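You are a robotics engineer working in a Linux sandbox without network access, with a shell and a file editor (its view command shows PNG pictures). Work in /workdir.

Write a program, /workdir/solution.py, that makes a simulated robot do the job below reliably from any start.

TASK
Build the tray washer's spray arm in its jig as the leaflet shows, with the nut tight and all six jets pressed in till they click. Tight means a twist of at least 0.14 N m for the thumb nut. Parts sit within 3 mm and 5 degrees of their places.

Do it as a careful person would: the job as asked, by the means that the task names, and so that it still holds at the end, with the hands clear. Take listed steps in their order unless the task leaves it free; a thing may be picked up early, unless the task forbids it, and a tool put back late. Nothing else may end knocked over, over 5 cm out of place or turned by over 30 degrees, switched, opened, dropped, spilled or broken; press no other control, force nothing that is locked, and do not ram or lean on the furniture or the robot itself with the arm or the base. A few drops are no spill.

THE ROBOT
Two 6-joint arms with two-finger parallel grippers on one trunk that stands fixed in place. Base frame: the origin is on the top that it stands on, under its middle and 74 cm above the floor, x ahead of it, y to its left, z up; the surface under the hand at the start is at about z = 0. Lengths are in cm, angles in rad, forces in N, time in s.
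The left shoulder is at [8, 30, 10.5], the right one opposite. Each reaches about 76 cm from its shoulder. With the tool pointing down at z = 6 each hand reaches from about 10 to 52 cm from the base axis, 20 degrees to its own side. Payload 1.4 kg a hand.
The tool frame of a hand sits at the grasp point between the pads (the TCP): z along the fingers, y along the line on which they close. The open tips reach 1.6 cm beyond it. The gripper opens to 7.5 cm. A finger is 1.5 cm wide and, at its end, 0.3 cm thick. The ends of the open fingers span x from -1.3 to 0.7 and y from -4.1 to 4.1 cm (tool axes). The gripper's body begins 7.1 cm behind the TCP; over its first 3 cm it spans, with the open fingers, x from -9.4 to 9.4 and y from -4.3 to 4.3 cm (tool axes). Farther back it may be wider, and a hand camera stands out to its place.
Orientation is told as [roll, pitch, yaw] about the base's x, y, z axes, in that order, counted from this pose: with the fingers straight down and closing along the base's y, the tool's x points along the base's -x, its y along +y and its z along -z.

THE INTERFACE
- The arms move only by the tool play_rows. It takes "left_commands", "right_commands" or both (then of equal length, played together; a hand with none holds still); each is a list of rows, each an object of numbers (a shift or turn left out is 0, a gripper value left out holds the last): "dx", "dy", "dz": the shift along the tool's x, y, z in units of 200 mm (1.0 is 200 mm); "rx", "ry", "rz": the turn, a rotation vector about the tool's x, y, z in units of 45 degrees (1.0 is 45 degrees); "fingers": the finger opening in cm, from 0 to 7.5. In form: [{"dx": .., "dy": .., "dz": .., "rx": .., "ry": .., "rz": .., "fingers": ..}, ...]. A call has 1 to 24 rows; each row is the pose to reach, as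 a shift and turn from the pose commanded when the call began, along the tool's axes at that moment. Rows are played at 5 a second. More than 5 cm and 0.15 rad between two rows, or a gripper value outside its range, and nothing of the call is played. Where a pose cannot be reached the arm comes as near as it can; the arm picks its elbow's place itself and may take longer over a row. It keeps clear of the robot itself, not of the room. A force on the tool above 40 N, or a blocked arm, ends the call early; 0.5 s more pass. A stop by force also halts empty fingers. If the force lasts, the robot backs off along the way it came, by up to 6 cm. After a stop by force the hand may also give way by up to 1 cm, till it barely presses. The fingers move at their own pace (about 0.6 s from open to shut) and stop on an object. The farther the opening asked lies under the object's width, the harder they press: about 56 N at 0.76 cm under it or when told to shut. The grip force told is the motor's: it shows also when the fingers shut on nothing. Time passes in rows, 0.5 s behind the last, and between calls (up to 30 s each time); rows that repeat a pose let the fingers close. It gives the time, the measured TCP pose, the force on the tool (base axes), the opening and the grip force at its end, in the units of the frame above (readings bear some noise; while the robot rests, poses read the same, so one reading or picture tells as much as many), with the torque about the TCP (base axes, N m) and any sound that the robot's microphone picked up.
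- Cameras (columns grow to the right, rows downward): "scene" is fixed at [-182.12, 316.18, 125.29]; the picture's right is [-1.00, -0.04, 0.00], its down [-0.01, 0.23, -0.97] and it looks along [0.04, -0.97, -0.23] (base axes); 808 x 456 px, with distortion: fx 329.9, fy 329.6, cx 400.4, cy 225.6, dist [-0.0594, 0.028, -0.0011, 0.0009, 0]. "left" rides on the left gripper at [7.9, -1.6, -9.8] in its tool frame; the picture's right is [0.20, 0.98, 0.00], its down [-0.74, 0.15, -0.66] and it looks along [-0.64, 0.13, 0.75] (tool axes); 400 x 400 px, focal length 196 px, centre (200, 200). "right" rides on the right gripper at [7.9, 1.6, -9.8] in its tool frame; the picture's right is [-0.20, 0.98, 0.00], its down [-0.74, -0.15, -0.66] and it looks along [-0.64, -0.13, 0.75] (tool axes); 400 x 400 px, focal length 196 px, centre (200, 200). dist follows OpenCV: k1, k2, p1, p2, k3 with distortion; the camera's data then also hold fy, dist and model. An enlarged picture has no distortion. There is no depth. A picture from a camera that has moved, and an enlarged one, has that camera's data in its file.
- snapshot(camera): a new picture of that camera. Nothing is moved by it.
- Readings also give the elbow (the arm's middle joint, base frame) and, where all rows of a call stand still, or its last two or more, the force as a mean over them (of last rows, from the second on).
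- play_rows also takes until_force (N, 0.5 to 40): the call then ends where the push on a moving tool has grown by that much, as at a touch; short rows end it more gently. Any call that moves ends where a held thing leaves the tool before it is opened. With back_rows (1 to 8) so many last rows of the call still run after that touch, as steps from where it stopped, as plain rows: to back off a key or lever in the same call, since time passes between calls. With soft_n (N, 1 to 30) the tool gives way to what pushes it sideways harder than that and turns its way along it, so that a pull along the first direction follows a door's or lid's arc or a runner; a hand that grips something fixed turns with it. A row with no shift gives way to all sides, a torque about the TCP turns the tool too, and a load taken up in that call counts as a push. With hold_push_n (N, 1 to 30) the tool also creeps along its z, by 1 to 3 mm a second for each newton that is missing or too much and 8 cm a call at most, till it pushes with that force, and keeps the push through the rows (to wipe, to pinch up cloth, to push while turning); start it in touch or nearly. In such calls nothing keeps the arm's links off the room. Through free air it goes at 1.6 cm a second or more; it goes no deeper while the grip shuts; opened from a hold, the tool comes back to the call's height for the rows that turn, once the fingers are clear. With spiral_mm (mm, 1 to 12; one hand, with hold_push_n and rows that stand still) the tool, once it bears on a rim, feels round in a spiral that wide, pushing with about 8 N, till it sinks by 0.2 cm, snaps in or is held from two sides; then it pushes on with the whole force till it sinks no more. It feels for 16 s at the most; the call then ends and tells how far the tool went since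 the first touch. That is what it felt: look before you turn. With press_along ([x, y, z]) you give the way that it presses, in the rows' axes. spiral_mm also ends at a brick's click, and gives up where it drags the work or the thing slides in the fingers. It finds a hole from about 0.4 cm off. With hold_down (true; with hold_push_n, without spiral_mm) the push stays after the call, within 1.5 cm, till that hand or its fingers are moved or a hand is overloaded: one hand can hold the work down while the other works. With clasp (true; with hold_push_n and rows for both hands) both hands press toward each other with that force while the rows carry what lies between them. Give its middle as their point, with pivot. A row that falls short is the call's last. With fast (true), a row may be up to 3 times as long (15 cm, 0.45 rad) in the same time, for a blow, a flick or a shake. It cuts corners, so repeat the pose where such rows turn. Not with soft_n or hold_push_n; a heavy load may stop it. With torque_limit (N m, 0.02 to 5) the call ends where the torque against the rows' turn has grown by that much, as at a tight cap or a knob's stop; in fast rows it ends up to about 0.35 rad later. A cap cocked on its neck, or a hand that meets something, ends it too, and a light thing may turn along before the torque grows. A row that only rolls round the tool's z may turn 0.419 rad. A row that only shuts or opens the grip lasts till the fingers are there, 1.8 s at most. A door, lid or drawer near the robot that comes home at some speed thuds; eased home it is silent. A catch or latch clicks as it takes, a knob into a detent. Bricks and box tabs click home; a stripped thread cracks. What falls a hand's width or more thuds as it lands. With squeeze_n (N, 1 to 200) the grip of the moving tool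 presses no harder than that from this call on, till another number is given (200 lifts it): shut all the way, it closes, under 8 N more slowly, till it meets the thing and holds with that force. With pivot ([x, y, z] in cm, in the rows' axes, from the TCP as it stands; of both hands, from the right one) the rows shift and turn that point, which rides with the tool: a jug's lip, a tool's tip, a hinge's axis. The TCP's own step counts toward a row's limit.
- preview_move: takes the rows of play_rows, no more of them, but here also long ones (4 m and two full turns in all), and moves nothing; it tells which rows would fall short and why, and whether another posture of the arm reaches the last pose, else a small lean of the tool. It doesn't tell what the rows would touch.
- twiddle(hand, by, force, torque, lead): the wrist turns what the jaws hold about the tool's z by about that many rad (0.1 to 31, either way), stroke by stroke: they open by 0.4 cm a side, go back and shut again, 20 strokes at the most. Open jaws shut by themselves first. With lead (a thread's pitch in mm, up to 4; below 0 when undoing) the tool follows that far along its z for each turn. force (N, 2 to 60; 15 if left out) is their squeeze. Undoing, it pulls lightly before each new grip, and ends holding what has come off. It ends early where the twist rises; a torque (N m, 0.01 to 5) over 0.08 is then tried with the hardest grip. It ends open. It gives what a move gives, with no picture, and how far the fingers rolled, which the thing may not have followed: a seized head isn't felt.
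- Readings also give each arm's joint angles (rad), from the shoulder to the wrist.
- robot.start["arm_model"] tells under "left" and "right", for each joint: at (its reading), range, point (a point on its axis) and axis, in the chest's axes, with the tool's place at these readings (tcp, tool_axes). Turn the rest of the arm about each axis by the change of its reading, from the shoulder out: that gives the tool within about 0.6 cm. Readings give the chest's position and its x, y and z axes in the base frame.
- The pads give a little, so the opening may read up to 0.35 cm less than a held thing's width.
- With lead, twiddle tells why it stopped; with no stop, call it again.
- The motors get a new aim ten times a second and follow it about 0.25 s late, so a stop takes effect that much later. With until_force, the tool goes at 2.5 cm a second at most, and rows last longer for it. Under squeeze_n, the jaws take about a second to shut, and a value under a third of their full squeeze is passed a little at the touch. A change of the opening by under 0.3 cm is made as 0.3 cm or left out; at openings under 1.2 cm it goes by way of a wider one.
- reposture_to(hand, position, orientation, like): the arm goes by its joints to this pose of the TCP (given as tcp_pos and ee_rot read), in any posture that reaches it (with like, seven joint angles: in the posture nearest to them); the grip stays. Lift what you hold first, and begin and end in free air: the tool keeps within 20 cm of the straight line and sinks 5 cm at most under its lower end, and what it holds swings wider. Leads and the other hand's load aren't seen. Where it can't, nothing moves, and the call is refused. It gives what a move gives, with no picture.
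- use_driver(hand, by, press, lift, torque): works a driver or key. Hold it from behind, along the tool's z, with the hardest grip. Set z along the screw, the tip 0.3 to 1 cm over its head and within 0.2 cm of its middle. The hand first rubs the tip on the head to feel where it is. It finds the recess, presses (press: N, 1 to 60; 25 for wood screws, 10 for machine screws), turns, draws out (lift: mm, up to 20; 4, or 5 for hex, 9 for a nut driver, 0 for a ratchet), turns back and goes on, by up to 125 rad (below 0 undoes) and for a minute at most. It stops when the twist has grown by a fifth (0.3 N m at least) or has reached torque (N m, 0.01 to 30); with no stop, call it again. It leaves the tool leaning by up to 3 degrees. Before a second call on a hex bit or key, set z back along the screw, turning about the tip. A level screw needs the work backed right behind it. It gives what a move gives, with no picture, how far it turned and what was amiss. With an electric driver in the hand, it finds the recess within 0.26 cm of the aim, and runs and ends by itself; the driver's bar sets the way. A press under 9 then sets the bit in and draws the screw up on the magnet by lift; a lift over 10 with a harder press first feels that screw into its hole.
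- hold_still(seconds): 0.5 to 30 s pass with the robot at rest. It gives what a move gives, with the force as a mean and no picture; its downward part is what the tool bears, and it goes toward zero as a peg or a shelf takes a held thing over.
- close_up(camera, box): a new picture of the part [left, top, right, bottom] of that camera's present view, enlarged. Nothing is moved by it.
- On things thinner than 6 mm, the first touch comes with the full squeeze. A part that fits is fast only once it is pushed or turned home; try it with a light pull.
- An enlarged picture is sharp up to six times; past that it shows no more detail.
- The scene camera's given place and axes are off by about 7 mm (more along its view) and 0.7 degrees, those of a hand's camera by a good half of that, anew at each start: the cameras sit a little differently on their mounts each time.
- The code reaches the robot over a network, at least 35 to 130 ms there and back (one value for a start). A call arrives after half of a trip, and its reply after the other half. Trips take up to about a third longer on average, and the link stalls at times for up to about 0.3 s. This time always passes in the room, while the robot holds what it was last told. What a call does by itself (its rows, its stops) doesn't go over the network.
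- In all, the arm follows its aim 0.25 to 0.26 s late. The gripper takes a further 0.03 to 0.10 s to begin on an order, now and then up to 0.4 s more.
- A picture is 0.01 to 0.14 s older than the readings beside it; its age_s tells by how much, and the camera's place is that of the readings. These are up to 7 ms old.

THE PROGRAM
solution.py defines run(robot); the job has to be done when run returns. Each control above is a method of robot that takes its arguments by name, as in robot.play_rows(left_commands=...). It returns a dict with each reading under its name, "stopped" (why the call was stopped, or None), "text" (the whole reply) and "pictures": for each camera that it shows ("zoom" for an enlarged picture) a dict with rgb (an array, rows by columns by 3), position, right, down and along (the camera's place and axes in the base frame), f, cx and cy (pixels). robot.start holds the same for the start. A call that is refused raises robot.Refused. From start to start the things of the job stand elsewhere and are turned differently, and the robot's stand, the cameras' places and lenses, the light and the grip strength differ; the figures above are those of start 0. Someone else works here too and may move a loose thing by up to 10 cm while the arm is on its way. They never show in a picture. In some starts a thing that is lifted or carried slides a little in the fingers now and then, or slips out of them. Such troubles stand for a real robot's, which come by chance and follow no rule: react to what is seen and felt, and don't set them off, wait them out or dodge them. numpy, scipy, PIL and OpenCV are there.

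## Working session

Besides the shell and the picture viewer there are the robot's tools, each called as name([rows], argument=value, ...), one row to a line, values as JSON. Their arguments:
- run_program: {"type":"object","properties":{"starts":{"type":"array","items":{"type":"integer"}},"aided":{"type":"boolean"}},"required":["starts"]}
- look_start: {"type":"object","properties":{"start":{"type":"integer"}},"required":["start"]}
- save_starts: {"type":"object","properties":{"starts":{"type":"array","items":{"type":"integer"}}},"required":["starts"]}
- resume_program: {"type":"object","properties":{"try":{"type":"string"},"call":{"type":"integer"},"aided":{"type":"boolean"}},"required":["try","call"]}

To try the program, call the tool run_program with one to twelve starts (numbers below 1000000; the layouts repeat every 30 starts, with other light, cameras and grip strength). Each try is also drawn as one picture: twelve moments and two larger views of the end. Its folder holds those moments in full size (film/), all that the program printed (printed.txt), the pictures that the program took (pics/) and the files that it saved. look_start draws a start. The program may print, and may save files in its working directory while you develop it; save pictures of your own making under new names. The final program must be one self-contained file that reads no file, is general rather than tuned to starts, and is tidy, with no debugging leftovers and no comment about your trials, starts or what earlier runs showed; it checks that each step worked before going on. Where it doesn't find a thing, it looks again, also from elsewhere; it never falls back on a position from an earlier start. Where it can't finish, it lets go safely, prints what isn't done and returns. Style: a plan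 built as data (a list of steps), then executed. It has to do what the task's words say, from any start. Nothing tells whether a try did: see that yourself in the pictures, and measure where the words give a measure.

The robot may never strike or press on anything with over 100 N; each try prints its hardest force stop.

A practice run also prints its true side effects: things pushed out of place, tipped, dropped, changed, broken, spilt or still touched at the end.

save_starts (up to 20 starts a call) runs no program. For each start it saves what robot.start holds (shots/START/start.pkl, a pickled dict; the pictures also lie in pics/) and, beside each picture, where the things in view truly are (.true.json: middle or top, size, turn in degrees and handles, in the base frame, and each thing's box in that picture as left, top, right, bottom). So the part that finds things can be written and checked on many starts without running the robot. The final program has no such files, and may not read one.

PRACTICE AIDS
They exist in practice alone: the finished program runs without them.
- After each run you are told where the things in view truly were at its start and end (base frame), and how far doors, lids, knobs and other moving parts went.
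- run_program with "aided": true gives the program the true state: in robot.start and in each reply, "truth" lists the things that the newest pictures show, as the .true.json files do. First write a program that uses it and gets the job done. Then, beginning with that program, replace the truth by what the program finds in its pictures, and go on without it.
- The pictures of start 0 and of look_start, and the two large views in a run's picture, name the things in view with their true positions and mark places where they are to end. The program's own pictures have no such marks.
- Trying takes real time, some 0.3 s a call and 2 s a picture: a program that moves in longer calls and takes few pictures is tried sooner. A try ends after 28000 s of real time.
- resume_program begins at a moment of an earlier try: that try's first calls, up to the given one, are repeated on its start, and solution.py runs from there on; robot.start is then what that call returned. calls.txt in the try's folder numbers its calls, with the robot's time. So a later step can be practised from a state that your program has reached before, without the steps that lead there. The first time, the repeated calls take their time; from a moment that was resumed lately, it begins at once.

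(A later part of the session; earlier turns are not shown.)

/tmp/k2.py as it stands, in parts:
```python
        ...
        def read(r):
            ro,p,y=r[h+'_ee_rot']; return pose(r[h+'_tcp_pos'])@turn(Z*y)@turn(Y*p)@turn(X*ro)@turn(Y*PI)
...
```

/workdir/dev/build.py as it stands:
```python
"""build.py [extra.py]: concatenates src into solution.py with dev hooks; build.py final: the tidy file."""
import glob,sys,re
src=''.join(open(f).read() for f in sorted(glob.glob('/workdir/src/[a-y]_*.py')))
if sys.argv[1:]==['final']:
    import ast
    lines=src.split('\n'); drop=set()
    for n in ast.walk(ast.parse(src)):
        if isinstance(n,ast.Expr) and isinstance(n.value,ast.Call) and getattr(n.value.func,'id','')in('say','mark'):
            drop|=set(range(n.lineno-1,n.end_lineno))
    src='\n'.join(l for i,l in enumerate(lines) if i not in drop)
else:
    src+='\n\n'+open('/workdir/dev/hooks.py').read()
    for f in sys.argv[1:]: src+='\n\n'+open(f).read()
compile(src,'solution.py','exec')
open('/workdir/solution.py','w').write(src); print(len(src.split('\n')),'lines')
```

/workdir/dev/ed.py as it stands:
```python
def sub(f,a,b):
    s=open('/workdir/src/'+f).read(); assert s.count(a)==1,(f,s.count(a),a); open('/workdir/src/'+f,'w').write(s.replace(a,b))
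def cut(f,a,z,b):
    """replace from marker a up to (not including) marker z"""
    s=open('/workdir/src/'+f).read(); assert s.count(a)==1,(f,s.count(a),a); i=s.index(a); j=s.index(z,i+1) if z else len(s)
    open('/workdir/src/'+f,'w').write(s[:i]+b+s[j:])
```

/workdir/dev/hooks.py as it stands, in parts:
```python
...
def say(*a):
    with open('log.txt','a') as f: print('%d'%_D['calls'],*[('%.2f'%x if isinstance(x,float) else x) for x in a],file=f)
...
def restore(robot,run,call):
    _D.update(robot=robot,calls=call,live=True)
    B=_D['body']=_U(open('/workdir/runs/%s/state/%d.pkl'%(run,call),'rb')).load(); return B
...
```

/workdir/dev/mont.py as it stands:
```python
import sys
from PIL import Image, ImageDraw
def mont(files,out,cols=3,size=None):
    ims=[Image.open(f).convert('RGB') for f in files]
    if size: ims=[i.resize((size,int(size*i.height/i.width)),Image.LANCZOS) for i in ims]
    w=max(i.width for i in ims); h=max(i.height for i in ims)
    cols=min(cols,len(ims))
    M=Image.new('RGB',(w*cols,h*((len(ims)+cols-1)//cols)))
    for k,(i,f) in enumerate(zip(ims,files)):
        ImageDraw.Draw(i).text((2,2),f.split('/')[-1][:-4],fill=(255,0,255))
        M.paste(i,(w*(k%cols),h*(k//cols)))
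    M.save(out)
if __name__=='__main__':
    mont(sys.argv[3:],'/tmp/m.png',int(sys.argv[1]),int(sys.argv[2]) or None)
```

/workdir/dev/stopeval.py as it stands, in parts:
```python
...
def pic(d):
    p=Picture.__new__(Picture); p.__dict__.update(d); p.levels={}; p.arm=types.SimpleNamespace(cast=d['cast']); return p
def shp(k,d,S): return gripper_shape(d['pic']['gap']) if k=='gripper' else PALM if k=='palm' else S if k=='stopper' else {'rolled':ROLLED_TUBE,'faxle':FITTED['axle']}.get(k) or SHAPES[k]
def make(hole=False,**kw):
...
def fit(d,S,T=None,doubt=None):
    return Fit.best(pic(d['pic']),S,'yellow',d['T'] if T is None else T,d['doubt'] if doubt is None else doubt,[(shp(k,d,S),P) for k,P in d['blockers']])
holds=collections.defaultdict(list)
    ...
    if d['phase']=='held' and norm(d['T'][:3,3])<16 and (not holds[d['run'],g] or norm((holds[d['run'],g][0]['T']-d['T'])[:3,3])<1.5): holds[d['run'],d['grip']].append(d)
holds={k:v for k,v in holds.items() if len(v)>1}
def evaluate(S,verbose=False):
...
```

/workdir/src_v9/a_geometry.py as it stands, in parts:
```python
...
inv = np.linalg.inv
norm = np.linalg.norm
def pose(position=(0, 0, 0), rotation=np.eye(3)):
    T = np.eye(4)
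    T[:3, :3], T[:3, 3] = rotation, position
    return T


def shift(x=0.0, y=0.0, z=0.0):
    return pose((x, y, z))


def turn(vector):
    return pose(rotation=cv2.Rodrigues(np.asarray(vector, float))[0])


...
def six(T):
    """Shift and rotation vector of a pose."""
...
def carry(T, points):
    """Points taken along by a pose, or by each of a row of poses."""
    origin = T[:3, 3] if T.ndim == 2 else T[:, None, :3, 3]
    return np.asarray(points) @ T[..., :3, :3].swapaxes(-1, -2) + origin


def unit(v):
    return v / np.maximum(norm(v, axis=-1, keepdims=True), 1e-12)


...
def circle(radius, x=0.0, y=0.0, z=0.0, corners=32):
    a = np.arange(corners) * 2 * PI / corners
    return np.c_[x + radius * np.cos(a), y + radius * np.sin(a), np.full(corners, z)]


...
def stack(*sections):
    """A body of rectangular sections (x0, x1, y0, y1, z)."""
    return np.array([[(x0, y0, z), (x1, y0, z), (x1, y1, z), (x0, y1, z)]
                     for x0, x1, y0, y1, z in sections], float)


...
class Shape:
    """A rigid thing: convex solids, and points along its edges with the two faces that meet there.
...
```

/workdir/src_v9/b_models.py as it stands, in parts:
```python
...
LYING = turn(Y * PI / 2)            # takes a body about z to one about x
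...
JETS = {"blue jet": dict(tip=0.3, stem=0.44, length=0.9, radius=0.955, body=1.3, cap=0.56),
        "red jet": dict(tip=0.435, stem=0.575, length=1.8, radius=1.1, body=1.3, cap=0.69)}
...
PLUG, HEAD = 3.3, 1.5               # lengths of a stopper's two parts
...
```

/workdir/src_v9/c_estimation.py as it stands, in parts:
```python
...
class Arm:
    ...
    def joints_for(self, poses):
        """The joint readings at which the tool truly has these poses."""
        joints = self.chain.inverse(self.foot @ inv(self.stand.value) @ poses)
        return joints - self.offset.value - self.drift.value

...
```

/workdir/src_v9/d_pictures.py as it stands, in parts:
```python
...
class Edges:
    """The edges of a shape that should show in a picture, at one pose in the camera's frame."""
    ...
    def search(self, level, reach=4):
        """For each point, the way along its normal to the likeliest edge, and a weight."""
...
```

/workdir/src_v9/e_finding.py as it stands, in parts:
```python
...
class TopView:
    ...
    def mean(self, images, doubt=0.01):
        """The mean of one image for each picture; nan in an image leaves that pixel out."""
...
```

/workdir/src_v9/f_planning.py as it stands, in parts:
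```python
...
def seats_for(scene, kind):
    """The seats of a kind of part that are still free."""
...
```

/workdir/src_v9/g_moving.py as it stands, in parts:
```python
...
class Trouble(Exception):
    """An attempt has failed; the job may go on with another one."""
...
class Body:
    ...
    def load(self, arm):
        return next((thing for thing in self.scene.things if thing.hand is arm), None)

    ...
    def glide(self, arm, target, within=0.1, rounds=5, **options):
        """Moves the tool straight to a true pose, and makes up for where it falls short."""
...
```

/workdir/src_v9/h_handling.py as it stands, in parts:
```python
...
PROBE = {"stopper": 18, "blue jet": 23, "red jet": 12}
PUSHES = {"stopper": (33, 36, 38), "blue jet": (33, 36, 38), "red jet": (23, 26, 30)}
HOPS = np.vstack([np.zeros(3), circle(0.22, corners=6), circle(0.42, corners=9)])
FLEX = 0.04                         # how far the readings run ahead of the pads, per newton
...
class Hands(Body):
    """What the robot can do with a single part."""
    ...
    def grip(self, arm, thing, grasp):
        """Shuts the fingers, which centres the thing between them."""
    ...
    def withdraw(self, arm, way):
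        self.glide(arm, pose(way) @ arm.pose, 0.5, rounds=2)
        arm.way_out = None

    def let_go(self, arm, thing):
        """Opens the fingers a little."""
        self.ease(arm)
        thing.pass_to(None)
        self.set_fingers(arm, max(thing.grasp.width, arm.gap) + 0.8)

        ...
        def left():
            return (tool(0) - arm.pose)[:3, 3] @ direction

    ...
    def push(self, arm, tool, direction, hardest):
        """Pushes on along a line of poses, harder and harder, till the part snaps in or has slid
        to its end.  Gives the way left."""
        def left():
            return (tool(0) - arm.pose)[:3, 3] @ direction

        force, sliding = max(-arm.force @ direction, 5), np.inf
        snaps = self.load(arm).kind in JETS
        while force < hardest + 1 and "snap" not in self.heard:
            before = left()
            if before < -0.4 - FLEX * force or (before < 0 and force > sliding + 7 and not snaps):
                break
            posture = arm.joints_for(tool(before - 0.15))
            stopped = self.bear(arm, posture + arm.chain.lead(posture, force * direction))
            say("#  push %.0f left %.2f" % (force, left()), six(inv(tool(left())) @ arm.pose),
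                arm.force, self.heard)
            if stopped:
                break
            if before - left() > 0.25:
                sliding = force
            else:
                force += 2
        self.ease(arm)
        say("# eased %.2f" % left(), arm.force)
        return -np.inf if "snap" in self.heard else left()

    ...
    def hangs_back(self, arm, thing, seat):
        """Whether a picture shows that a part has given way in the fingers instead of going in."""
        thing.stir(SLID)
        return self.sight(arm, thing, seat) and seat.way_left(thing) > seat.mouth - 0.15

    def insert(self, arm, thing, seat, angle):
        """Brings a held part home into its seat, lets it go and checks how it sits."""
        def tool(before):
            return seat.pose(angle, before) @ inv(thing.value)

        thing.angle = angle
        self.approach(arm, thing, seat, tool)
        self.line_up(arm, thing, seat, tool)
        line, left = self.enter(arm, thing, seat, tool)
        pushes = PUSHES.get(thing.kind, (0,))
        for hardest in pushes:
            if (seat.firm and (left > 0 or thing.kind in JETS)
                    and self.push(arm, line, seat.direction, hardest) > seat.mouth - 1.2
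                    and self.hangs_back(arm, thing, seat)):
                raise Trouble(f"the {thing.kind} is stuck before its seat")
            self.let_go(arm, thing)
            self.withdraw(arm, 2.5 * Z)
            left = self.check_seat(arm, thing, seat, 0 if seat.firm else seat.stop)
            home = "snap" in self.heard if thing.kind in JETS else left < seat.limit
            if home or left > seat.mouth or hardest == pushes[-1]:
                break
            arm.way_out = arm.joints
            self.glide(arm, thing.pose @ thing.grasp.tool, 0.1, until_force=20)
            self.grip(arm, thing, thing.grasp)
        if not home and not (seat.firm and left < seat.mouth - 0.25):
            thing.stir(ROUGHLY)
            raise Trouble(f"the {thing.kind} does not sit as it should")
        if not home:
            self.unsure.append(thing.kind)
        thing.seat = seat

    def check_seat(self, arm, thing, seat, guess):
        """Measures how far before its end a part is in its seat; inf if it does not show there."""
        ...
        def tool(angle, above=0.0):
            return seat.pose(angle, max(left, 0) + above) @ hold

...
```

```bash
cd /workdir && sed -i 's/if len(v)>1}/if len(v)>3}/' dev/stopeval.py && cat > /tmp/e1.py <<'E'
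exec(open('/workdir/dev/stopeval.py').read())
import sys
kw=eval(sys.argv[1]); print(kw); evaluate(make(**kw),True)
E
(python /tmp/e1.py "dict(shiny=True,blunt=.92)" > /tmp/o1) & python /tmp/e1.py "dict(hole=True,shiny=True,blunt=.92)" > /tmp/o2; wait; cat /tmp/o1 /tmp/o2
```

```text
{'shiny': True, 'blunt': 0.92}
start120 [-1.3  0.3  0.2  0.3  0.4  0.3  0.4] [0.86 0.91 0.93 0.92 0.9  0.91 0.89]
start120 [0.2 0.1 3.4 3.5 0.4 0.6] [0.84 0.79 0.7  0.74 0.8  0.81]
start101 [0.7 0.5 0.5 0.4 0.5 0.6 0.4] [0.86 0.9  0.9  0.9  0.89 0.88 0.91]
start101 [ 0.5  0.2 -0.1  0.2  0. ] [0.8  0.8  0.81 0.78 0.78]
start102 [-0.3 -0.3 -1.  -0.1 -0.2 -1. ] [0.8  0.8  0.82 0.8  0.81 0.81]
start102 [-0.2  0.4  0.6  1.3  0.4  0.4 -0.9] [0.81 0.79 0.81 0.81 0.78 0.78 0.77]
start103 [-0.3 -0.3 -2.  -4.1] [0.76 0.74 0.69 0.68]
start103 [ 0.3 -0.  -0.1 -0.1 -0.1  0.9 -0.1] [0.88 0.92 0.92 0.91 0.9  0.88 0.89]
start104 [-0.1  0.2 -1.5  2. ] [0.81 0.79 0.8  0.74]
start104 [ 0.1  0.  -0.1 -0.1  0.1 -0.3] [0.83 0.78 0.81 0.79 0.91 0.8 ]
start105 [-0.6  8.1  9.2  9.   9.3  8.9] [0.81 0.8  0.79 0.81 0.8  0.79]
start105 [0.4 0.5 0.5 0.4 0.5 0.5] [0.92 0.91 0.91 0.92 0.92 0.91]
start106 [-0.2  2.4  2.4  2.6  2.7  2.6] [0.9  0.86 0.86 0.86 0.87 0.84]
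start106 [-0.4  3.6  4.7  5. ] [0.81 0.75 0.73 0.71]
start123 [0.5 0.3 0.3 0.2 0.3 0.3 0.2] [0.91 0.89 0.89 0.88 0.89 0.91 0.89]
start123 [ 0.4 -0.   0.2 -0.   0. ] [0.83 0.83 0.79 0.81 0.8 ]
start153 [0.4 0.2 0.2 0.1 0.2 0.2 0.2] [0.92 0.91 0.9  0.92 0.91 0.91 0.91]
start153 [ 0.3 -0.1 -0.3 -0.1] [0.83 0.84 0.82 0.83]
start183 [0.8 0.6 0.6 0.6 0.6 0.6] [0.9  0.91 0.91 0.91 0.92 0.91]
start183 [-0.  -0.1  0.3  0.2] [0.82 0.78 0.79 0.75]
start90 [-1.2  0.2  0.2  0.3  0.3  0.3 -4.4  0.3] [0.83 0.9  0.91 0.89 0.89 0.89 0.67 0.91]
start90 [ 0.  -1.  -0.8 -0.8  0.4 -0.2] [0.84 0.83 0.79 0.81 0.83 0.81]
start93 [0.6 0.4 0.4 0.4 0.5 0.4 0.4 0.5] [0.91 0.9  0.9  0.91 0.92 0.9  0.9  0.91]
start93 [ 0.5 -0.1  0.3 -1.2  0.2  0.5] [0.81 0.78 0.84 0.73 0.75 0.74]
q 0.84 min 0.67 rms [0.05 0.01 0.06 0.48 1.17 0.24] vs prior [-0.05  0.01  0.01 -0.06  0.75 -0.12] [0.1  0.03 0.13 0.6  1.98 0.91]
{'hole': True, 'shiny': True, 'blunt': 0.92}
start120 [-0.4  0.3  0.2  0.2  0.4  0.3  0.3] [0.89 0.89 0.9  0.89 0.89 0.89 0.88]
start120 [0.3 0.3 3.6 2.7 0.5 0.7] [0.81 0.74 0.67 0.68 0.77 0.77]
start101 [0.7 0.4 0.5 0.4 0.5 0.5 0.4] [0.83 0.89 0.9  0.89 0.88 0.89 0.91]
start101 [0.4 0.2 0.  0.1 0.2] [0.78 0.77 0.76 0.73 0.74]
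start102 [ 0.1 -0.2 -0.8  0.  -0.1 -0.8] [0.79 0.77 0.79 0.76 0.77 0.77]
start102 [0.3 0.6 0.8 1.2 0.6 0.6 0. ] [0.79 0.81 0.8  0.81 0.78 0.78 0.77]
start103 [-0.2 -0.2 -2.  -4.1] [0.72 0.7  0.65 0.62]
start103 [ 0.  -0.  -0.1 -0.1 -0.1  1.  -0.1] [0.88 0.92 0.9  0.91 0.9  0.88 0.88]
start104 [0.3 0.6 0.3 0.4] [0.8  0.78 0.76 0.74]
start104 [ 0.   0.  -0.2 -0.2  0.1 -0.2] [0.79 0.74 0.76 0.74 0.85 0.73]
start105 [-0.3 10.1  9.   9.3 10.  10.2] [0.8  0.8  0.78 0.81 0.79 0.79]
start105 [0.4 0.5 0.5 0.4 0.5 0.5] [0.92 0.91 0.91 0.92 0.92 0.91]
start106 [-0.2  3.5  3.5  3.5  3.4  3.6] [0.9  0.86 0.86 0.86 0.88 0.87]
start106 [-0.3  3.7  4.9  5.3] [0.79 0.74 0.71 0.67]
start123 [0.5 0.3 0.3 0.2 0.3 0.3 0.3] [0.91 0.92 0.9  0.92 0.92 0.92 0.92]
start123 [ 0.1 -0.   0.3 -0.   0. ] [0.8  0.8  0.73 0.77 0.73]
start153 [0.4 0.2 0.2 0.1 0.2 0.2 0.2] [0.92 0.92 0.91 0.93 0.92 0.91 0.91]
start153 [ 0.3 -0.1  0.  -0.2] [0.79 0.81 0.78 0.78]
start183 [0.8 0.6 0.6 0.6 0.6 0.6] [0.89 0.91 0.91 0.91 0.91 0.91]
start183 [-0.  -0.   0.4 -0.5] [0.78 0.75 0.73 0.69]
start90 [-1.3  0.2  0.1  0.2  0.3  0.3 -4.5  0.3] [0.8  0.88 0.9  0.89 0.88 0.89 0.66 0.88]
start90 [ 0.1 -0.1 -0.7 -0.7  0.4  0.3] [0.83 0.83 0.77 0.79 0.81 0.82]
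start93 [0.6 0.4 0.4 0.4 0.5 0.4 0.4 0.5] [0.9  0.91 0.91 0.93 0.93 0.92 0.92 0.93]
start93 [ 0.4 -0.1  0.4  0.5 -1.8  0.2] [0.79 0.74 0.79 0.68 0.67 0.69]
q 0.83 min 0.62 rms [0.05 0.02 0.05 0.43 1.18 0.3 ] vs prior [-0.07  0.01  0.02 -0.1   0.88 -0.11] [0.12 0.04 0.12 0.53 2.13 0.94]
```

```bash
cd /workdir && cat >> dev/stopeval.py <<'E'
def overlay(d,S,f,size=480,crop=True):
    p=pic(d['pic']); e=Edges(p,S,'yellow',f.pose,[(shp(k,d,S),P) for k,P in d['blockers']]); w,s=e.search(1,3)
    lo,hi=e.pixels.min(0),e.pixels.max(0); c=(lo+hi)/2; r=max(hi-lo)/2+12; sc=size/(2*r)
    M=np.array([[sc,0,size/2-sc*c[0]],[0,sc,size/2-sc*c[1]]]); im=cv2.warpAffine((255*(p.rgb[:,:,::-1]/255.)**.7).astype(np.uint8),M,(size,size),flags=cv2.INTER_CUBIC)
    for u,a,b,o in zip(e.pixels,w,s,e.outline):
        good=b>.25 and abs(a)<1.5
        cv2.circle(im,tuple(np.round(M[:,:2]@u+M[:,2]).astype(int)),2,((0,255,0) if o else (255,200,0)) if good else (0,0,255) if b<=.25 else (255,0,255),-1)
    return im
def onefit(S,run,k,i):
    H=[v for kk,v in holds.items() if kk[0].endswith('start%d'%run)][k]; d=H[i]
    return overlay(d,S,fit(d,S,H[0]['T'],np.diag(np.array([.15,.05,.15,.015,.08,.02])**2)))
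E
cat > /tmp/e2.py <<'E'
exec(open('/workdir/dev/stopeval.py').read())
S=make(hole=True,shiny=True,blunt=.92)
I=[onefit(S,*a) for a in ((120,1,1),(120,1,2),(103,0,3),(106,1,3),(93,1,4),(90,0,6))]
cv2.imwrite('/tmp/m.png',np.vstack([np.hstack(I[:3]),np.hstack(I[3:])]))
E
python /tmp/e2.py
```

```text
(no output)
```

View /tmp/m.png

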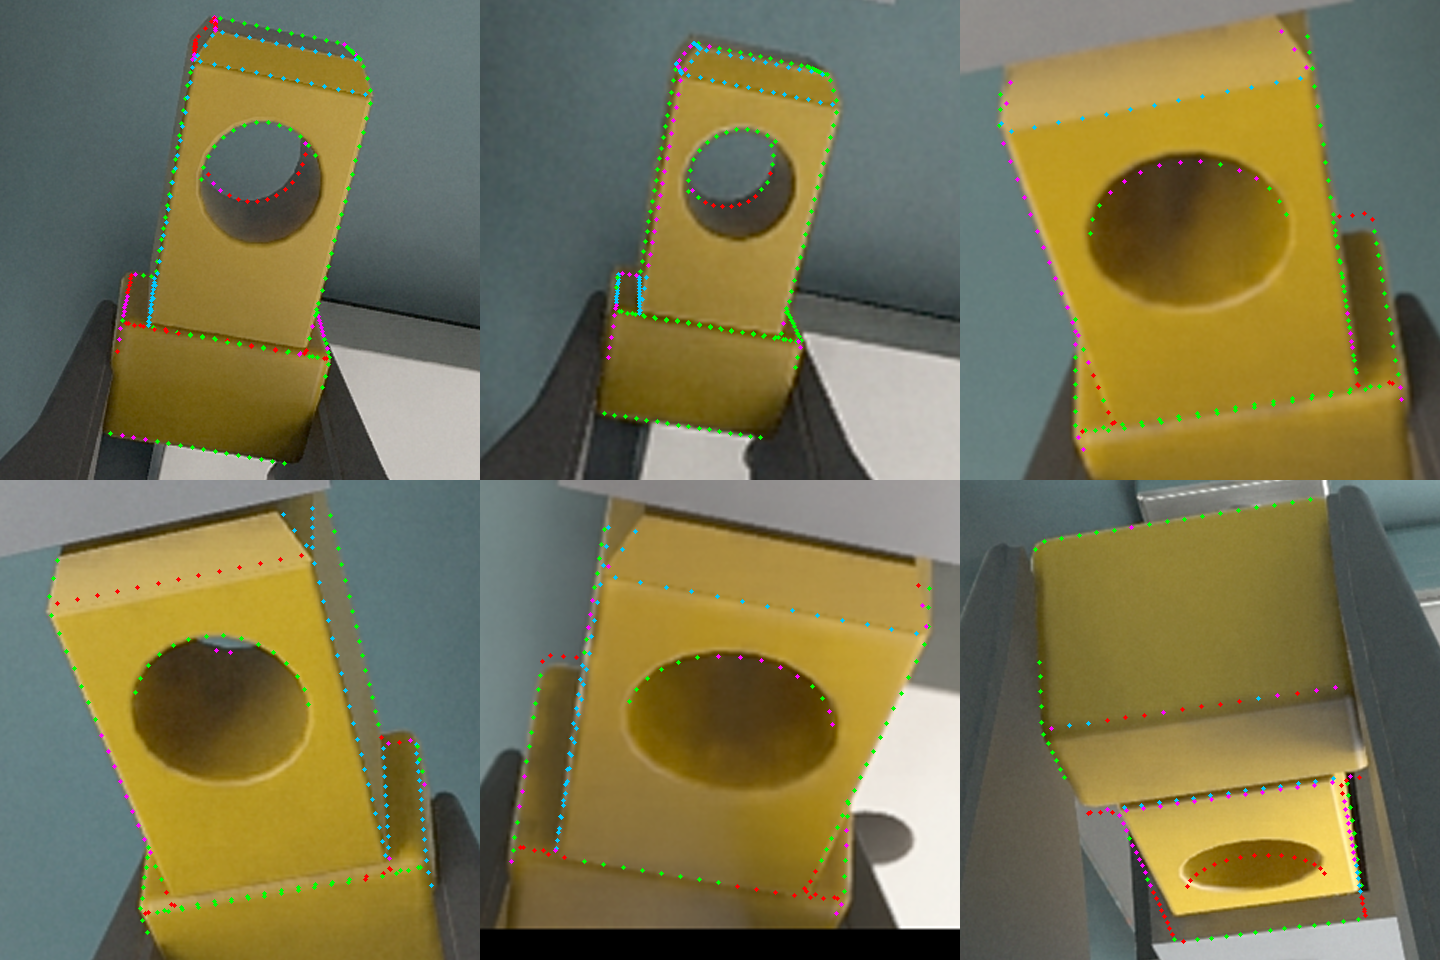

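```bash
cd /workdir && head -5 runs/046_start90/calls.txt | cut -c1-200; cat runs/046_start90/printed.txt | head; cat dev/pp2.py; grep -n -i -E "stop|block" runs/046_start90/calls.txt | head; sed -n 1,200p dev/hooks.py | grep -n -A22 "^def restore"
```

```text
1 1.9 s play_rows
2 3.5 s play_rows
3 4.7 s play_rows
4 4.8 s close_up
5 6.3 s play_rows
Stopped, as the red jet is not where it seemed to be. Not done: press a red jet in; take the hands clear
import sys,glob,os
# pp2.py RUN : call number -> picture file, from calls.txt
d='/workdir/runs/%s/'%sys.argv[1]
files=sorted((f for f in glob.glob(d+'pics/*.png') if not os.path.basename(f).startswith('000')),key=lambda f:int(os.path.basename(f).split('_')[0]))
a,b=int(sys.argv[2]),int(sys.argv[3]); step=int(sys.argv[4]) if len(sys.argv)>4 else 1
out=[]
for l in open(d+'calls.txt'):
    w=l.split()
    if w[0].isdigit() and w[3] in('snapshot','close_up'):
        f=files.pop(0)
        if a<=int(w[0])<=b: out.append(f)
print(' '.join(out[::step]))
51:def restore(robot,run,call):
52-    _D.update(robot=robot,calls=call,live=True)
53-    B=_D['body']=_U(open('/workdir/runs/%s/state/%d.pkl'%(run,call),'rb')).load(); return B
54-_init=Body.__init__
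55-def _keep(self,robot):
56-    _D.update(robot=robot,body=self); _init(self,robot)
57-Body.__init__=_keep
58-_survey=Body.first_survey
59-def _survey2(self):
60-    _D['live']=False; _survey(self); _D['live']=True
61-Body.first_survey=_survey2
62-def resume(robot,run,call,step):
63-    B=restore(robot,run,call); _D['plan']=len(PLAN)-step; execute(B,PLAN[step:])
```

```bash
cd /workdir && awk '$1>=380 && $1<=640 {c=substr($4,1,1); printf "%s%s", ($1%20==0?" "$1":":""), c}' runs/046_start90/calls.txt; echo; python dev/mont.py 6 250 $(python dev/pp2.py 046_start90 440 560)
```

```text
 380:pppcpppppppppppcpppp 400:pppppcpppppppppcpppp 420:pppcppppppppcppppppc 440:pppppppppppcppscppcp 460:ppscppscpppcpppcpppp 480:cpppcppcscppcppcppcp 500:pcppcppppppppppppppp 520:pppppppppppppppppppp 540:pppppppppppppppppppp 560:pppppppppppppppppppp 580:pppppppppppppppppppp 600:pppppppppppppcpcpppp 620:pppppppppppppppppppc 640:p
```

View /tmp/m.png

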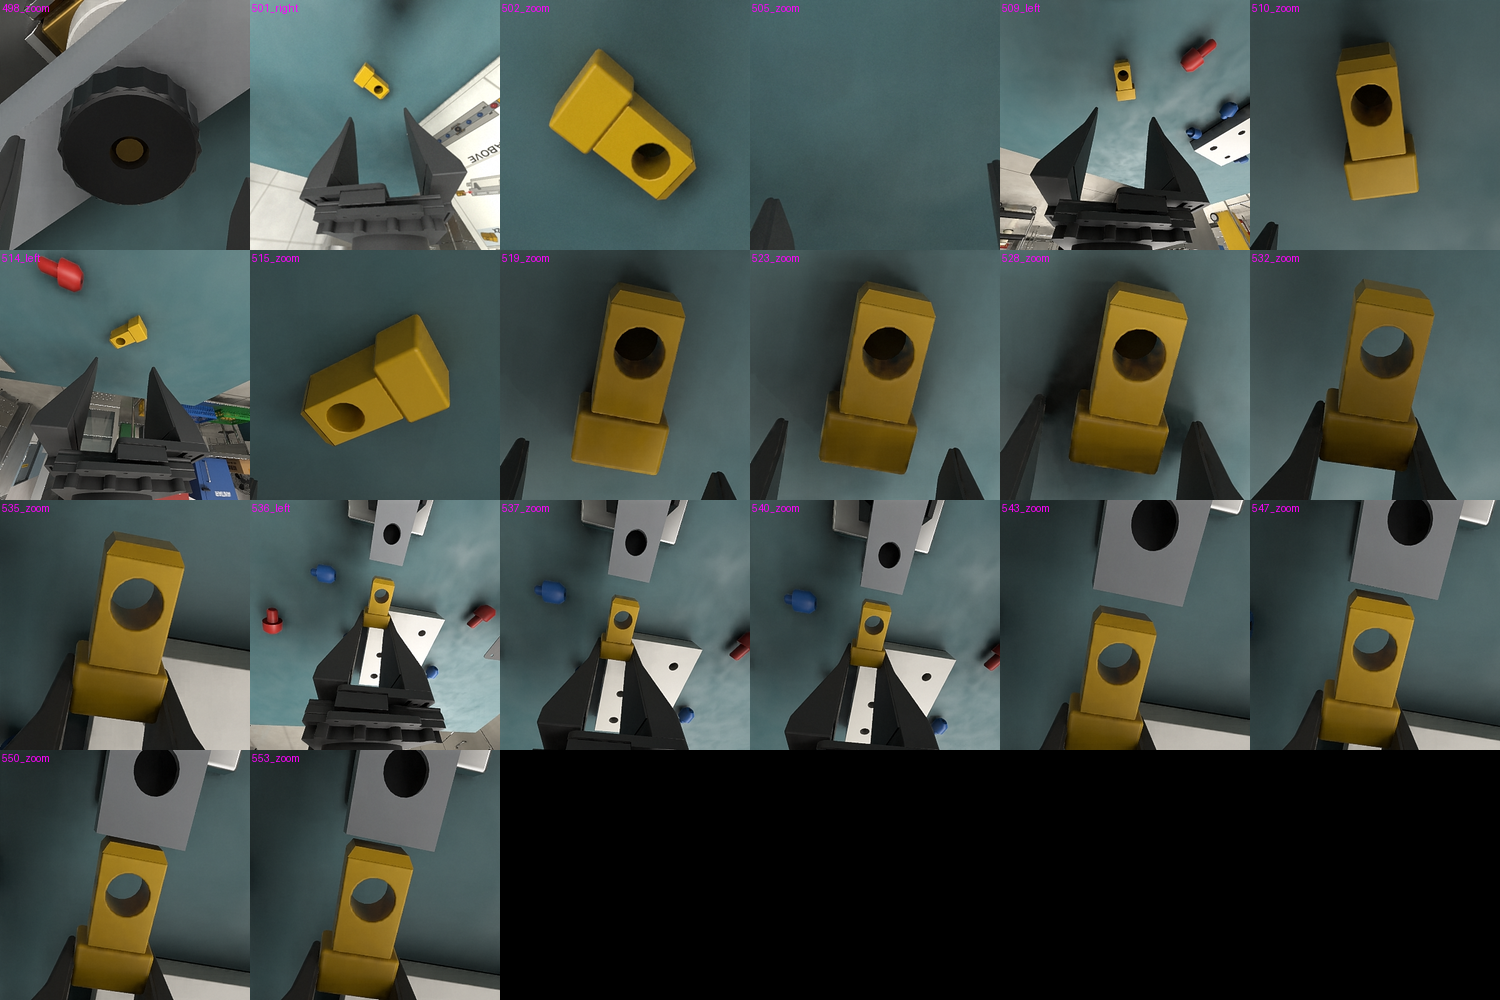

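```bash
cd /workdir && awk '$1>=600 && $1<=800 {c=substr($4,1,1); printf "%s%s", ($1%20==0?" "$1":":""), c}' runs/046_start90/calls.txt; echo; python dev/mont.py 4 380 $(python dev/pp2.py 046_start90 500 730 | cut -d' ' -f1-12)
```

```text
 600:pppppppppppppcpcpppp 620:pppppppppppppppppppc 640:pcppppppppppppppcpcp 660:pscppspscppscpcpppcp 680:pppcppppcppcscppcppc 700:ppcppppppppppppppppp 720:pppppppppcppscpcpppp 740:pcpcpppppppppppppppp 760:pppppppppppcppcpcppp 780:pcppppcpppcscppcppcp 800:p
```

View /tmp/m.png

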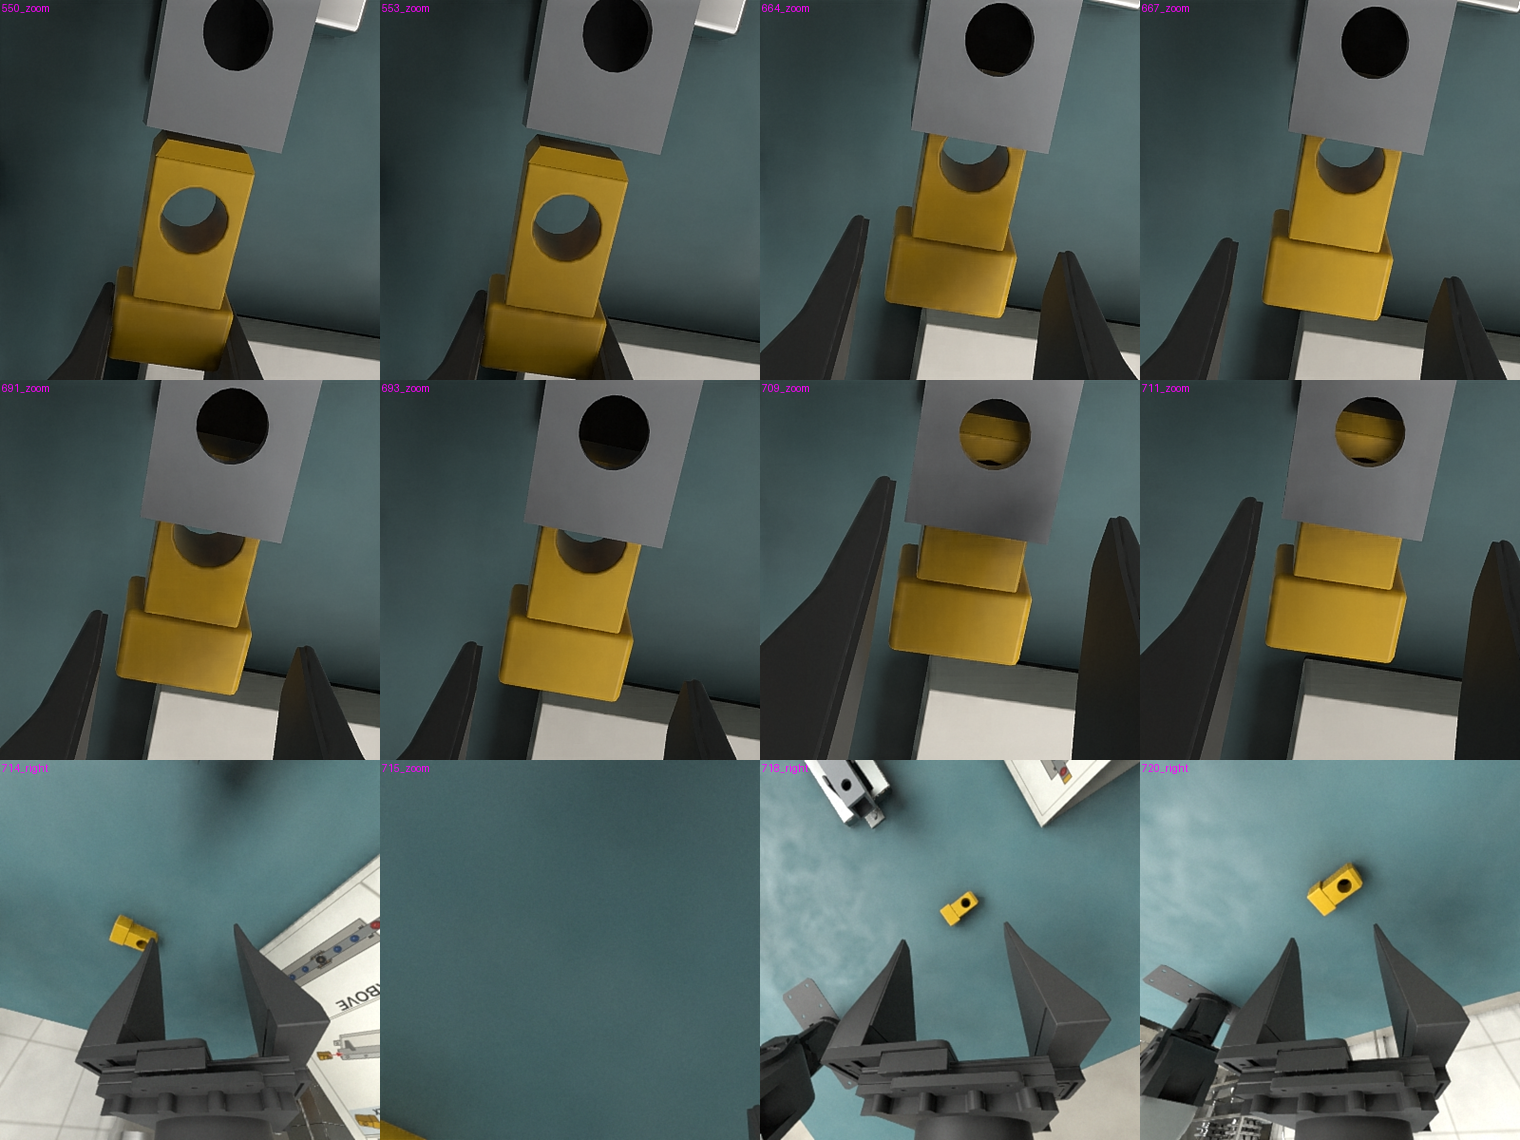

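```bash
cd /workdir && cat >> dev/stopeval.py <<'E'
def make2(edge=0.25,sunk=False,single=False,**kw):
    sections = [(0.905, 1.27, -HEAD), (0.905, 1.27, 0), (0.94, 0.955, 0), (0.94, 0.955, PLUG - 0.3),(0.79, 0.78, PLUG)]
    body = stack(*[(-h, h, -w, w, z) for h, w, z in sections])
    c=circle(0.66, x=1.88, z=0.94)
    S=Shape([carry(LYING, body)], [(c, Z)], [(c,1.88)] if sunk else [],**kw)
    if single: S.visible=np.ones(len(S.points),bool)&~((abs(S.points[:,0])<.01)&(abs(abs(S.points[:,2])-.94)<.005))
    old=S.seen_from
    def seen(eye):
        i,o=old(eye); ray=unit(eye-S.points[i])
        high=np.maximum(np.sum(ray*S.left[i],1),np.sum(ray*S.right[i],1))
        ok=np.where(S.sort[i]==S.SUNK,(1-ray[:,2]**2)*1.88/1.32<0.8*ray[:,2]*np.sum(ray*S.left[i],1),(high>edge)&(S.sort[i]!=S.LIP))
        return i[ok],(o&(S.sort[i]!=S.SUNK))[ok]
    S.seen_from=seen
    return S
def short(S):
    rows=[];dev=[];q=[]
    for k,H in holds.items():
        T=H[0]['T']; doubt=np.diag(np.array([.15,.05,.15,.015,.08,.02])**2)
        F=[fit(d,S,T,doubt) for d in H]; e=np.array([six(inv(T)@f.pose) for f in F])*np.repeat([1,57.3],3)
        dev+=list(e[1:]-e[1]); q+=[f.quality for f in F]
        if abs(e[1:,4]-e[1,4]).max()>1.2: rows.append('%s %s'%(k[0][9:],np.round(e[:,4],1)))
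    print('q %.2f min %.2f'%(np.mean(q),np.min(q)),'rms',np.sqrt((np.array(dev)**2).mean(0)).round(3)); print('   ',' | '.join(rows),flush=True)
E
cat > /tmp/e1.py <<'E'
exec(open('/workdir/dev/stopeval.py').read())
import sys
for a in sys.argv[1:]:
    kw=eval('dict(%s)'%a); print(kw); short(make2(**kw))
E
(python /tmp/e1.py "edge=0" "edge=.2,shiny=True,blunt=.92" "edge=.3,shiny=True,blunt=.92" "edge=.3,shiny=True" > /tmp/o1) & python /tmp/e1.py "edge=.3,shiny=True,blunt=.92,sunk=True" "edge=.3,shiny=True,blunt=.92,single=True" "edge=.4,shiny=True,blunt=.92" "edge=.3,shiny=True,blunt=.92,sunk=True,single=True" > /tmp/o2; wait; cat /tmp/o1 /tmp/o2
```

```text
{'edge': 0}
q 0.84 min 0.67 rms [0.05 0.02 0.05 0.85 1.03 0.23]
    120 [0.6 0.5 4.6 4.5 0.8 0.8] | 102 [ 0.4  0.1  5.7  0.1 -0.  -0.2] | 103 [-0.2 -0.2 -2.1 -2.5] | 104 [ 0.2  0.1  0.   0.1  0.2 -1.7] | 105 [ 0.3 10.3 10.1 10.5 12.1 12.1] | 106 [-0.1  3.7  5.2  5.7] | 90 [-1.3  0.2  0.2  0.3  0.2  0.3 -5.5  0.2]
{'edge': 0.2, 'shiny': True, 'blunt': 0.92}
q 0.83 min 0.65 rms [0.04 0.01 0.03 0.32 0.75 0.2 ]
    102 [ 1.8 -2.4 -3.9 -1.4 -1.4 -1.1] | 103 [-0.1  0.1 -2.1 -3.5] | 104 [-0.1  0.2 -1.6 -1.1] | 105 [-2.4  8.1  8.4  9.4 12.2  9.3] | 106 [-0.4  3.6  4.6  0.5]
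{'edge': 0.3, 'shiny': True, 'blunt': 0.92}
q 0.83 min 0.65 rms [0.03 0.02 0.03 0.32 0.77 0.41]
    102 [ 1.8 -2.4 -3.9 -1.5 -1.2 -1.1] | 103 [-0.   0.1 -2.1 -3.6] | 105 [-2.4  7.9  5.5  8.1 12.2  9.1] | 106 [-0.4  3.6  4.6  0.5]
{'edge': 0.3, 'shiny': True}
q 0.84 min 0.67 rms [0.04 0.02 0.03 0.34 0.86 0.42]
    102 [ 1.9 -1.5 -3.4 -1.4 -1.2 -1.2] | 102 [ 1.  -0.4 -0.7 -0.8  3.1  3.2 -0.8] | 103 [ 0.   0.1 -2.1 -2.4] | 105 [-1.   8.4  6.7  8.6 13.  11. ] | 106 [-0.2  3.7  1.8  1.8]
{'edge': 0.3, 'shiny': True, 'blunt': 0.92, 'sunk': True}
q 0.83 min 0.65 rms [0.03 0.02 0.03 0.22 0.61 0.4 ]
    103 [-0.   0.1 -2.1 -3.6] | 105 [-1.9  9.7  8.2  9.5 10.2 10.2] | 106 [-0.4  3.6  4.6  0.5]
{'edge': 0.3, 'shiny': True, 'blunt': 0.92, 'single': True}
q 0.85 min 0.65 rms [0.04 0.03 0.02 0.28 0.7  0.48]
    102 [ 0.9 -2.8 -3.8 -1.6 -1.6 -1.5] | 103 [ 0.   0.1 -1.8 -3. ] | 103 [ 0.2  2.3 -0.1 -0.1  2.3 -0.   2.3] | 105 [-2.5  7.6  4.5  6.6  9.2  8.3] | 106 [-0.4  3.6  2.3  3.1]
{'edge': 0.4, 'shiny': True, 'blunt': 0.92}
q 0.83 min 0.64 rms [0.04 0.02 0.04 0.34 1.   0.55]
    120 [-1.7 -1.8 -3.2 -3.1 -1.6 -0.6] | 102 [ 2.4 -1.4 -2.  -1.9  3.   3.  -1.4] | 103 [ 0.   0.1 -2.1 -3.7] | 103 [-2.7 -0.1  0.   0.1  0.1  2.2  0.2] | 104 [-0.5 -0.9 -2.4 -1. ] | 105 [-2.7  7.9  5.5  8.1 12.2  9.2] | 106 [-0.3  5.3  2.7  5.1  4.8  4.8] | 106 [-0.3  3.   4.6  1.6]
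{'edge': 0.3, 'shiny': True, 'blunt': 0.92, 'sunk': True, 'single': True}
q 0.85 min 0.65 rms [0.04 0.03 0.02 0.24 0.62 0.48]
    103 [ 0.   0.1 -1.8 -3. ] | 103 [ 0.2  2.3 -0.1 -0.1  2.3 -0.   2.3] | 105 [-2.   9.8  7.9  9.2 10.1 10.1] | 106 [-0.4  3.6  2.3  3.1] | 90 [-0.2 -1.9 -2.3 -1.7 -0.7 -0.7]
```

```bash
cd /workdir && python - <<'E'
exec(open('dev/ed.py').read())
f='h_handling.py'
sub(f,'''PUSHES = {"stopper": (33, 36, 38), "blue jet": (33, 36, 38), "red jet": (23, 26, 30)}
''','''PUSHES = {"stopper": (33, 35, 37, 37, 37), "blue jet": (33, 36, 38), "red jet": (23, 26, 30)}
ROCKING = (0.06, -0.06, 0.11, -0.11, 0)     # tilts that free a stopper which has cocked in the tube
''')
sub(f,'''        to its end.  Gives the way left."""
        def left():
            return (tool(0) - arm.pose)[:3, 3] @ direction

        force, sliding = max(-arm.force @ direction, 5), np.inf
        snaps = self.load(arm).kind in JETS
''','''        to its end; a stopper that sticks on its way is rocked.  Gives the way left."""
        def left():
            return (tool(0) - arm.pose)[:3, 3] @ direction

        force, sliding, tilt = max(-arm.force @ direction, 5), np.inf, 0.0
        snaps, tilts = self.load(arm).kind in JETS, itertools.cycle(ROCKING)
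''')
sub(f,'''            posture = arm.joints_for(tool(before - 0.15))
''','''            posture = arm.joints_for(tool(before - 0.15) @ turn(Y * tilt))
''')
sub(f,'''            say("#  push %.0f left %.2f" % (force, left()), six''','''            say("#  push %.0f left %.2f" % (force, left()), tilt, six''')
sub(f,'''            if before - left() > 0.25:
                sliding = force
            else:
                force += 2
''','''            if before - left() > 0.25:
                sliding = force
            else:
                force += 2
                if force > 21 and before > 0.2 and not snaps:
                    tilt = next(tilts)
''')
cut(f,'''        for hardest in pushes:
''','''        if not home and not''','''        for number, hardest in enumerate(pushes):
            if number:
                arm.way_out, line = arm.joints, tool
                self.glide(arm, thing.pose @ thing.grasp.tool, 0.1, until_force=20)
                self.grip(arm, thing, thing.grasp)
            if seat.firm and (left > 0 or thing.kind in JETS):
                left = self.push(arm, line, seat.direction, hardest)
                if left > seat.mouth - 1.2 and self.hangs_back(arm, thing, seat):
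                    raise Trouble(f"the {thing.kind} is stuck before its seat")
            self.let_go(arm, thing)
            self.withdraw(arm, 2.5 * Z)
            left = self.check_seat(arm, thing, seat, max(left, 0) if seat.firm else seat.stop)
            home = "snap" in self.heard if thing.kind in JETS else left < seat.limit
            if home or left > seat.mouth:
                break
''')
E
sed -n '/def insert/,/def check_seat/p' src/h_handling.py
cat > dev/cock.py <<'E'
# practice: from the moment 'aimed' of a stopper, with an error put into its pitch in the fingers
def cock(robot,run,call,pitch,rise=0.,side=0.):
    B=restore(robot,run,call); thing=B.target; arm=thing.hand
    seat=min(seats_for(B.scene,'stopper'),key=lambda s:norm((s.pose(0)-thing.pose)[:3,3]))
    thing.value=thing.value@shift(2.8,side,rise)@turn(Y*np.radians(pitch))@shift(-2.8)
    def approach(self,arm,thing,seat,tool): self.glide(arm,tool(seat.clear+0.5),0.05,rounds=4)
    a,b=Hands.approach,Hands.line_up
    Hands.approach=approach; Hands.line_up=lambda self,arm,thing,seat,tool: self.glide(arm,tool(seat.clear+0.3),0.05,rounds=2)
    try: B.insert(arm,thing,seat,0.)
    except Trouble as e: say('# TROUBLE',e)
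E
cat > /tmp/x.py <<'E'
exec(open('/workdir/dev/cock.py').read())
def run(robot): cock(robot,'047_start120',546,0)
E
python dev/build.py /tmp/x.py; ls runs/047_start120/state | tr '\n' ' '
```

```text
    def insert(self, arm, thing, seat, angle):
        """Brings a held part home into its seat, lets it go and checks how it sits."""
        def tool(before):
            return seat.pose(angle, before) @ inv(thing.value)

        thing.angle = angle
        self.approach(arm, thing, seat, tool)
        self.line_up(arm, thing, seat, tool)
        line, left = self.enter(arm, thing, seat, tool)
        pushes = PUSHES.get(thing.kind, (0,))
        for number, hardest in enumerate(pushes):
            if number:
                arm.way_out, line = arm.joints, tool
                self.glide(arm, thing.pose @ thing.grasp.tool, 0.1, until_force=20)
                self.grip(arm, thing, thing.grasp)
            if seat.firm and (left > 0 or thing.kind in JETS):
                left = self.push(arm, line, seat.direction, hardest)
                if left > seat.mouth - 1.2 and self.hangs_back(arm, thing, seat):
                    raise Trouble(f"the {thing.kind} is stuck before its seat")
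            self.let_go(arm, thing)
            self.withdraw(arm, 2.5 * Z)
            left = self.check_seat(arm, thing, seat, max(left, 0) if seat.firm else seat.stop)
            home = "snap" in self.heard if thing.kind in JETS else left < seat.limit
            if home or left > seat.mouth:
                break
        if not home and not (seat.firm and left < seat.mouth - 0.25):
            thing.stir(ROUGHLY)
            raise Trouble(f"the {thing.kind} does not sit as it should")
        if not home:
            self.unsure.append(thing.kind)
        thing.seat = seat

    def check_seat(self, arm, thing, seat, guess):
2618 lines
0.pkl 101.pkl 1044.pkl 1060.pkl 113.pkl 1137.pkl 1158.pkl 152.pkl 173.pkl 207.pkl 226.pkl 313.pkl 325.pkl 438.pkl 474.pkl 514.pkl 546.pkl 56.pkl 612.pkl 682.pkl 698.pkl 773.pkl 789.pkl 859.pkl 876.pkl 948.pkl 967.pkl 
```

resume_program(try="047_start120", call=546, aided=true)

```text
start 120: the program ran to its end; ended at 779 s after 35 calls; force stops 1, the hardest at 40 N; side effects: none; picture: runs/048_start120/film.png
truly, at the start (base frame, cm): spray tube middle [11.8, 1.8, 1.3], turned 87.0 degrees; end stopper middle [51.2, 44.3, 1.0], turned 132.0 degrees; end stopper middle [38.3, -16.0, 1.0], turned 174.0 degrees; thumb nut middle [44.9, -27.0, 0.8], turned 40.0 degrees; blue jet middle [38.9, 29.6, 1.0], turned -179.0 degrees; blue jet middle [35.2, 45.2, 1.0], turned -163.0 degrees; blue jet middle [34.9, 39.1, 1.0], turned -56.0 degrees; red jet middle [45.9, 37.0, 1.1], turned -100.0 degrees; jet holder middle [27.5, 40.0, 1.2], turned -90.0 degrees; leaflet middle [59.7, -0.3, 13.3], turned -91.0 degrees
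truly, at the end (base frame, cm): spray tube middle [32.5, 9.0, 5.1], turned 90.0 degrees; end stopper middle [32.5, 26.2, 5.1], turned 90.0 degrees; blue jet middle [38.9, 29.6, 1.0], turned -179.0 degrees; blue jet middle [35.2, 45.2, 1.0], turned -163.0 degrees; blue jet middle [34.9, 39.1, 1.0], turned -56.0 degrees; red jet middle [45.9, 37.0, 1.1], turned -100.0 degrees; jet holder middle [27.5, 40.0, 1.2], turned -90.0 degrees; leaflet middle [59.7, -0.3, 13.3], turned -91.0 degrees
```

```bash
cd /workdir && cat > dev/pl.sh <<'E'
#!/bin/bash
# pl.sh RUN : pushes in short
grep -E "#  push|eased|seated|TROUBLE|# hop|REPLY [^N]|# grip|#  touch" /workdir/runs/$1/log.txt | awk '/#  push/{printf "%s:%s%s ",$4,$6,($7+0!=0?"("$7")":""); next} /#  touch/{t=$5; next} {if(t!=""){printf "[touch %s] ",t; t=""} $1=""; print substr($0,1,70)}'
E
bash dev/pl.sh 048_start120; grep -E "#  push" runs/048_start120/log.txt | cut -c1-120 | tail -22
```

```text
7:2.52 9:2.43 11:2.35 13:2.19 15:1.85 15:1.77 17:1.69 19:1.54 21:1.39(0.06) 23:0.39(-0.06) 23:-0.29(-0.06) 23:-0.69(-0.06) 23:-0.73(-0.06) 25:-0.80(-0.06) 27:-0.85(-0.06) 29:-0.88(-0.06) [touch 2.66]  # eased -0.19 [ 1.5 2.1 -0.2]
 # seated [-0.04 -0.02 0.01 -0.01 0. 0. ]
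561 #  push 7 left 2.52 0.00 [-0.    0.12  0.01 -0.   -0.    0.  ] [1.2 8.1 0.2] 
562 #  push 9 left 2.43 0.00 [ 0.03  0.12 -0.11 -0.   -0.   -0.  ] [1.9 9.5 0.5] 
563 #  push 11 left 2.35 0.00 [ 0.04  0.12 -0.12 -0.    0.    0.  ] [-4.5 10.7  0.2] 
564 #  push 13 left 2.19 0.00 [ 0.04  0.14 -0.13 -0.01  0.    0.  ] [ 1.1 14.   1.1] 
565 #  push 15 left 1.85 0.00 [ 0.04  0.16 -0.13 -0.01  0.01  0.  ] [ 0.9 14.1  0.4] 
566 #  push 15 left 1.77 0.00 [ 0.04  0.18 -0.13 -0.01  0.01 -0.  ] [ 0.4 18.   1.3] 
567 #  push 17 left 1.69 0.00 [ 0.04  0.22 -0.15 -0.01  0.01 -0.01] [ 0.6 18.1  1.2] 
568 #  push 19 left 1.54 0.00 [ 0.05  0.27 -0.15 -0.    0.01 -0.01] [-1.7 20.7  2.5] 
569 #  push 21 left 1.39 0.06 [ 0.02  0.39 -0.07 -0.01  0.03 -0.  ] [-0.2 18.5  2.2] 
570 #  push 23 left 0.39 -0.06 [ 0.12  0.38 -0.4  -0.01 -0.02  0.01] [ 1.5 21.1  1.1] 
571 #  push 23 left -0.29 -0.06 [ 0.1   0.33 -0.33 -0.01 -0.03  0.01] [ 0.5 23.8  2.8] 
572 #  push 23 left -0.69 -0.06 [ 0.11  0.33 -0.38 -0.01 -0.04  0.01] [-0.9 26.8  3.9] 
573 #  push 23 left -0.73 -0.06 [ 0.1   0.27 -0.36 -0.   -0.05  0.01] [-0.7 28.1  4. ] 
574 #  push 25 left -0.80 -0.06 [ 0.13  0.27 -0.43 -0.   -0.05  0.01] [ 0.5 28.1  3.3] 
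575 #  push 27 left -0.85 -0.06 [ 0.13  0.3  -0.45  0.   -0.06  0.01] [ 0.6 30.9  3. ] 
576 #  push 29 left -0.88 -0.06 [ 0.14  0.32 -0.47 -0.   -0.05  0.01] [-1.  33.6  4.1] 
```

```bash
cd /workdir && grep -h "REPLY [^N]" runs/048_start120/log.txt runs/047_start120/log.txt | cut -c1-100; sed -i "s/546,0)/546,4)/" /tmp/x.py && python dev/build.py /tmp/x.py
```

```text
429 REPLY stopped in row 21 (left hand): the torque grew by the amount asked; the commanded pose is 
511 REPLY stopped in row 2 (right hand): the force on the tool passed its limit at 40 N (the reading
568 REPLY stopped in row 2 (left hand): the force on the tool passed its limit at 40 N (the readings
584 REPLY stopped in row 2 (left hand): the arm was blocked; the commanded pose is now the measured 
2618 lines
```

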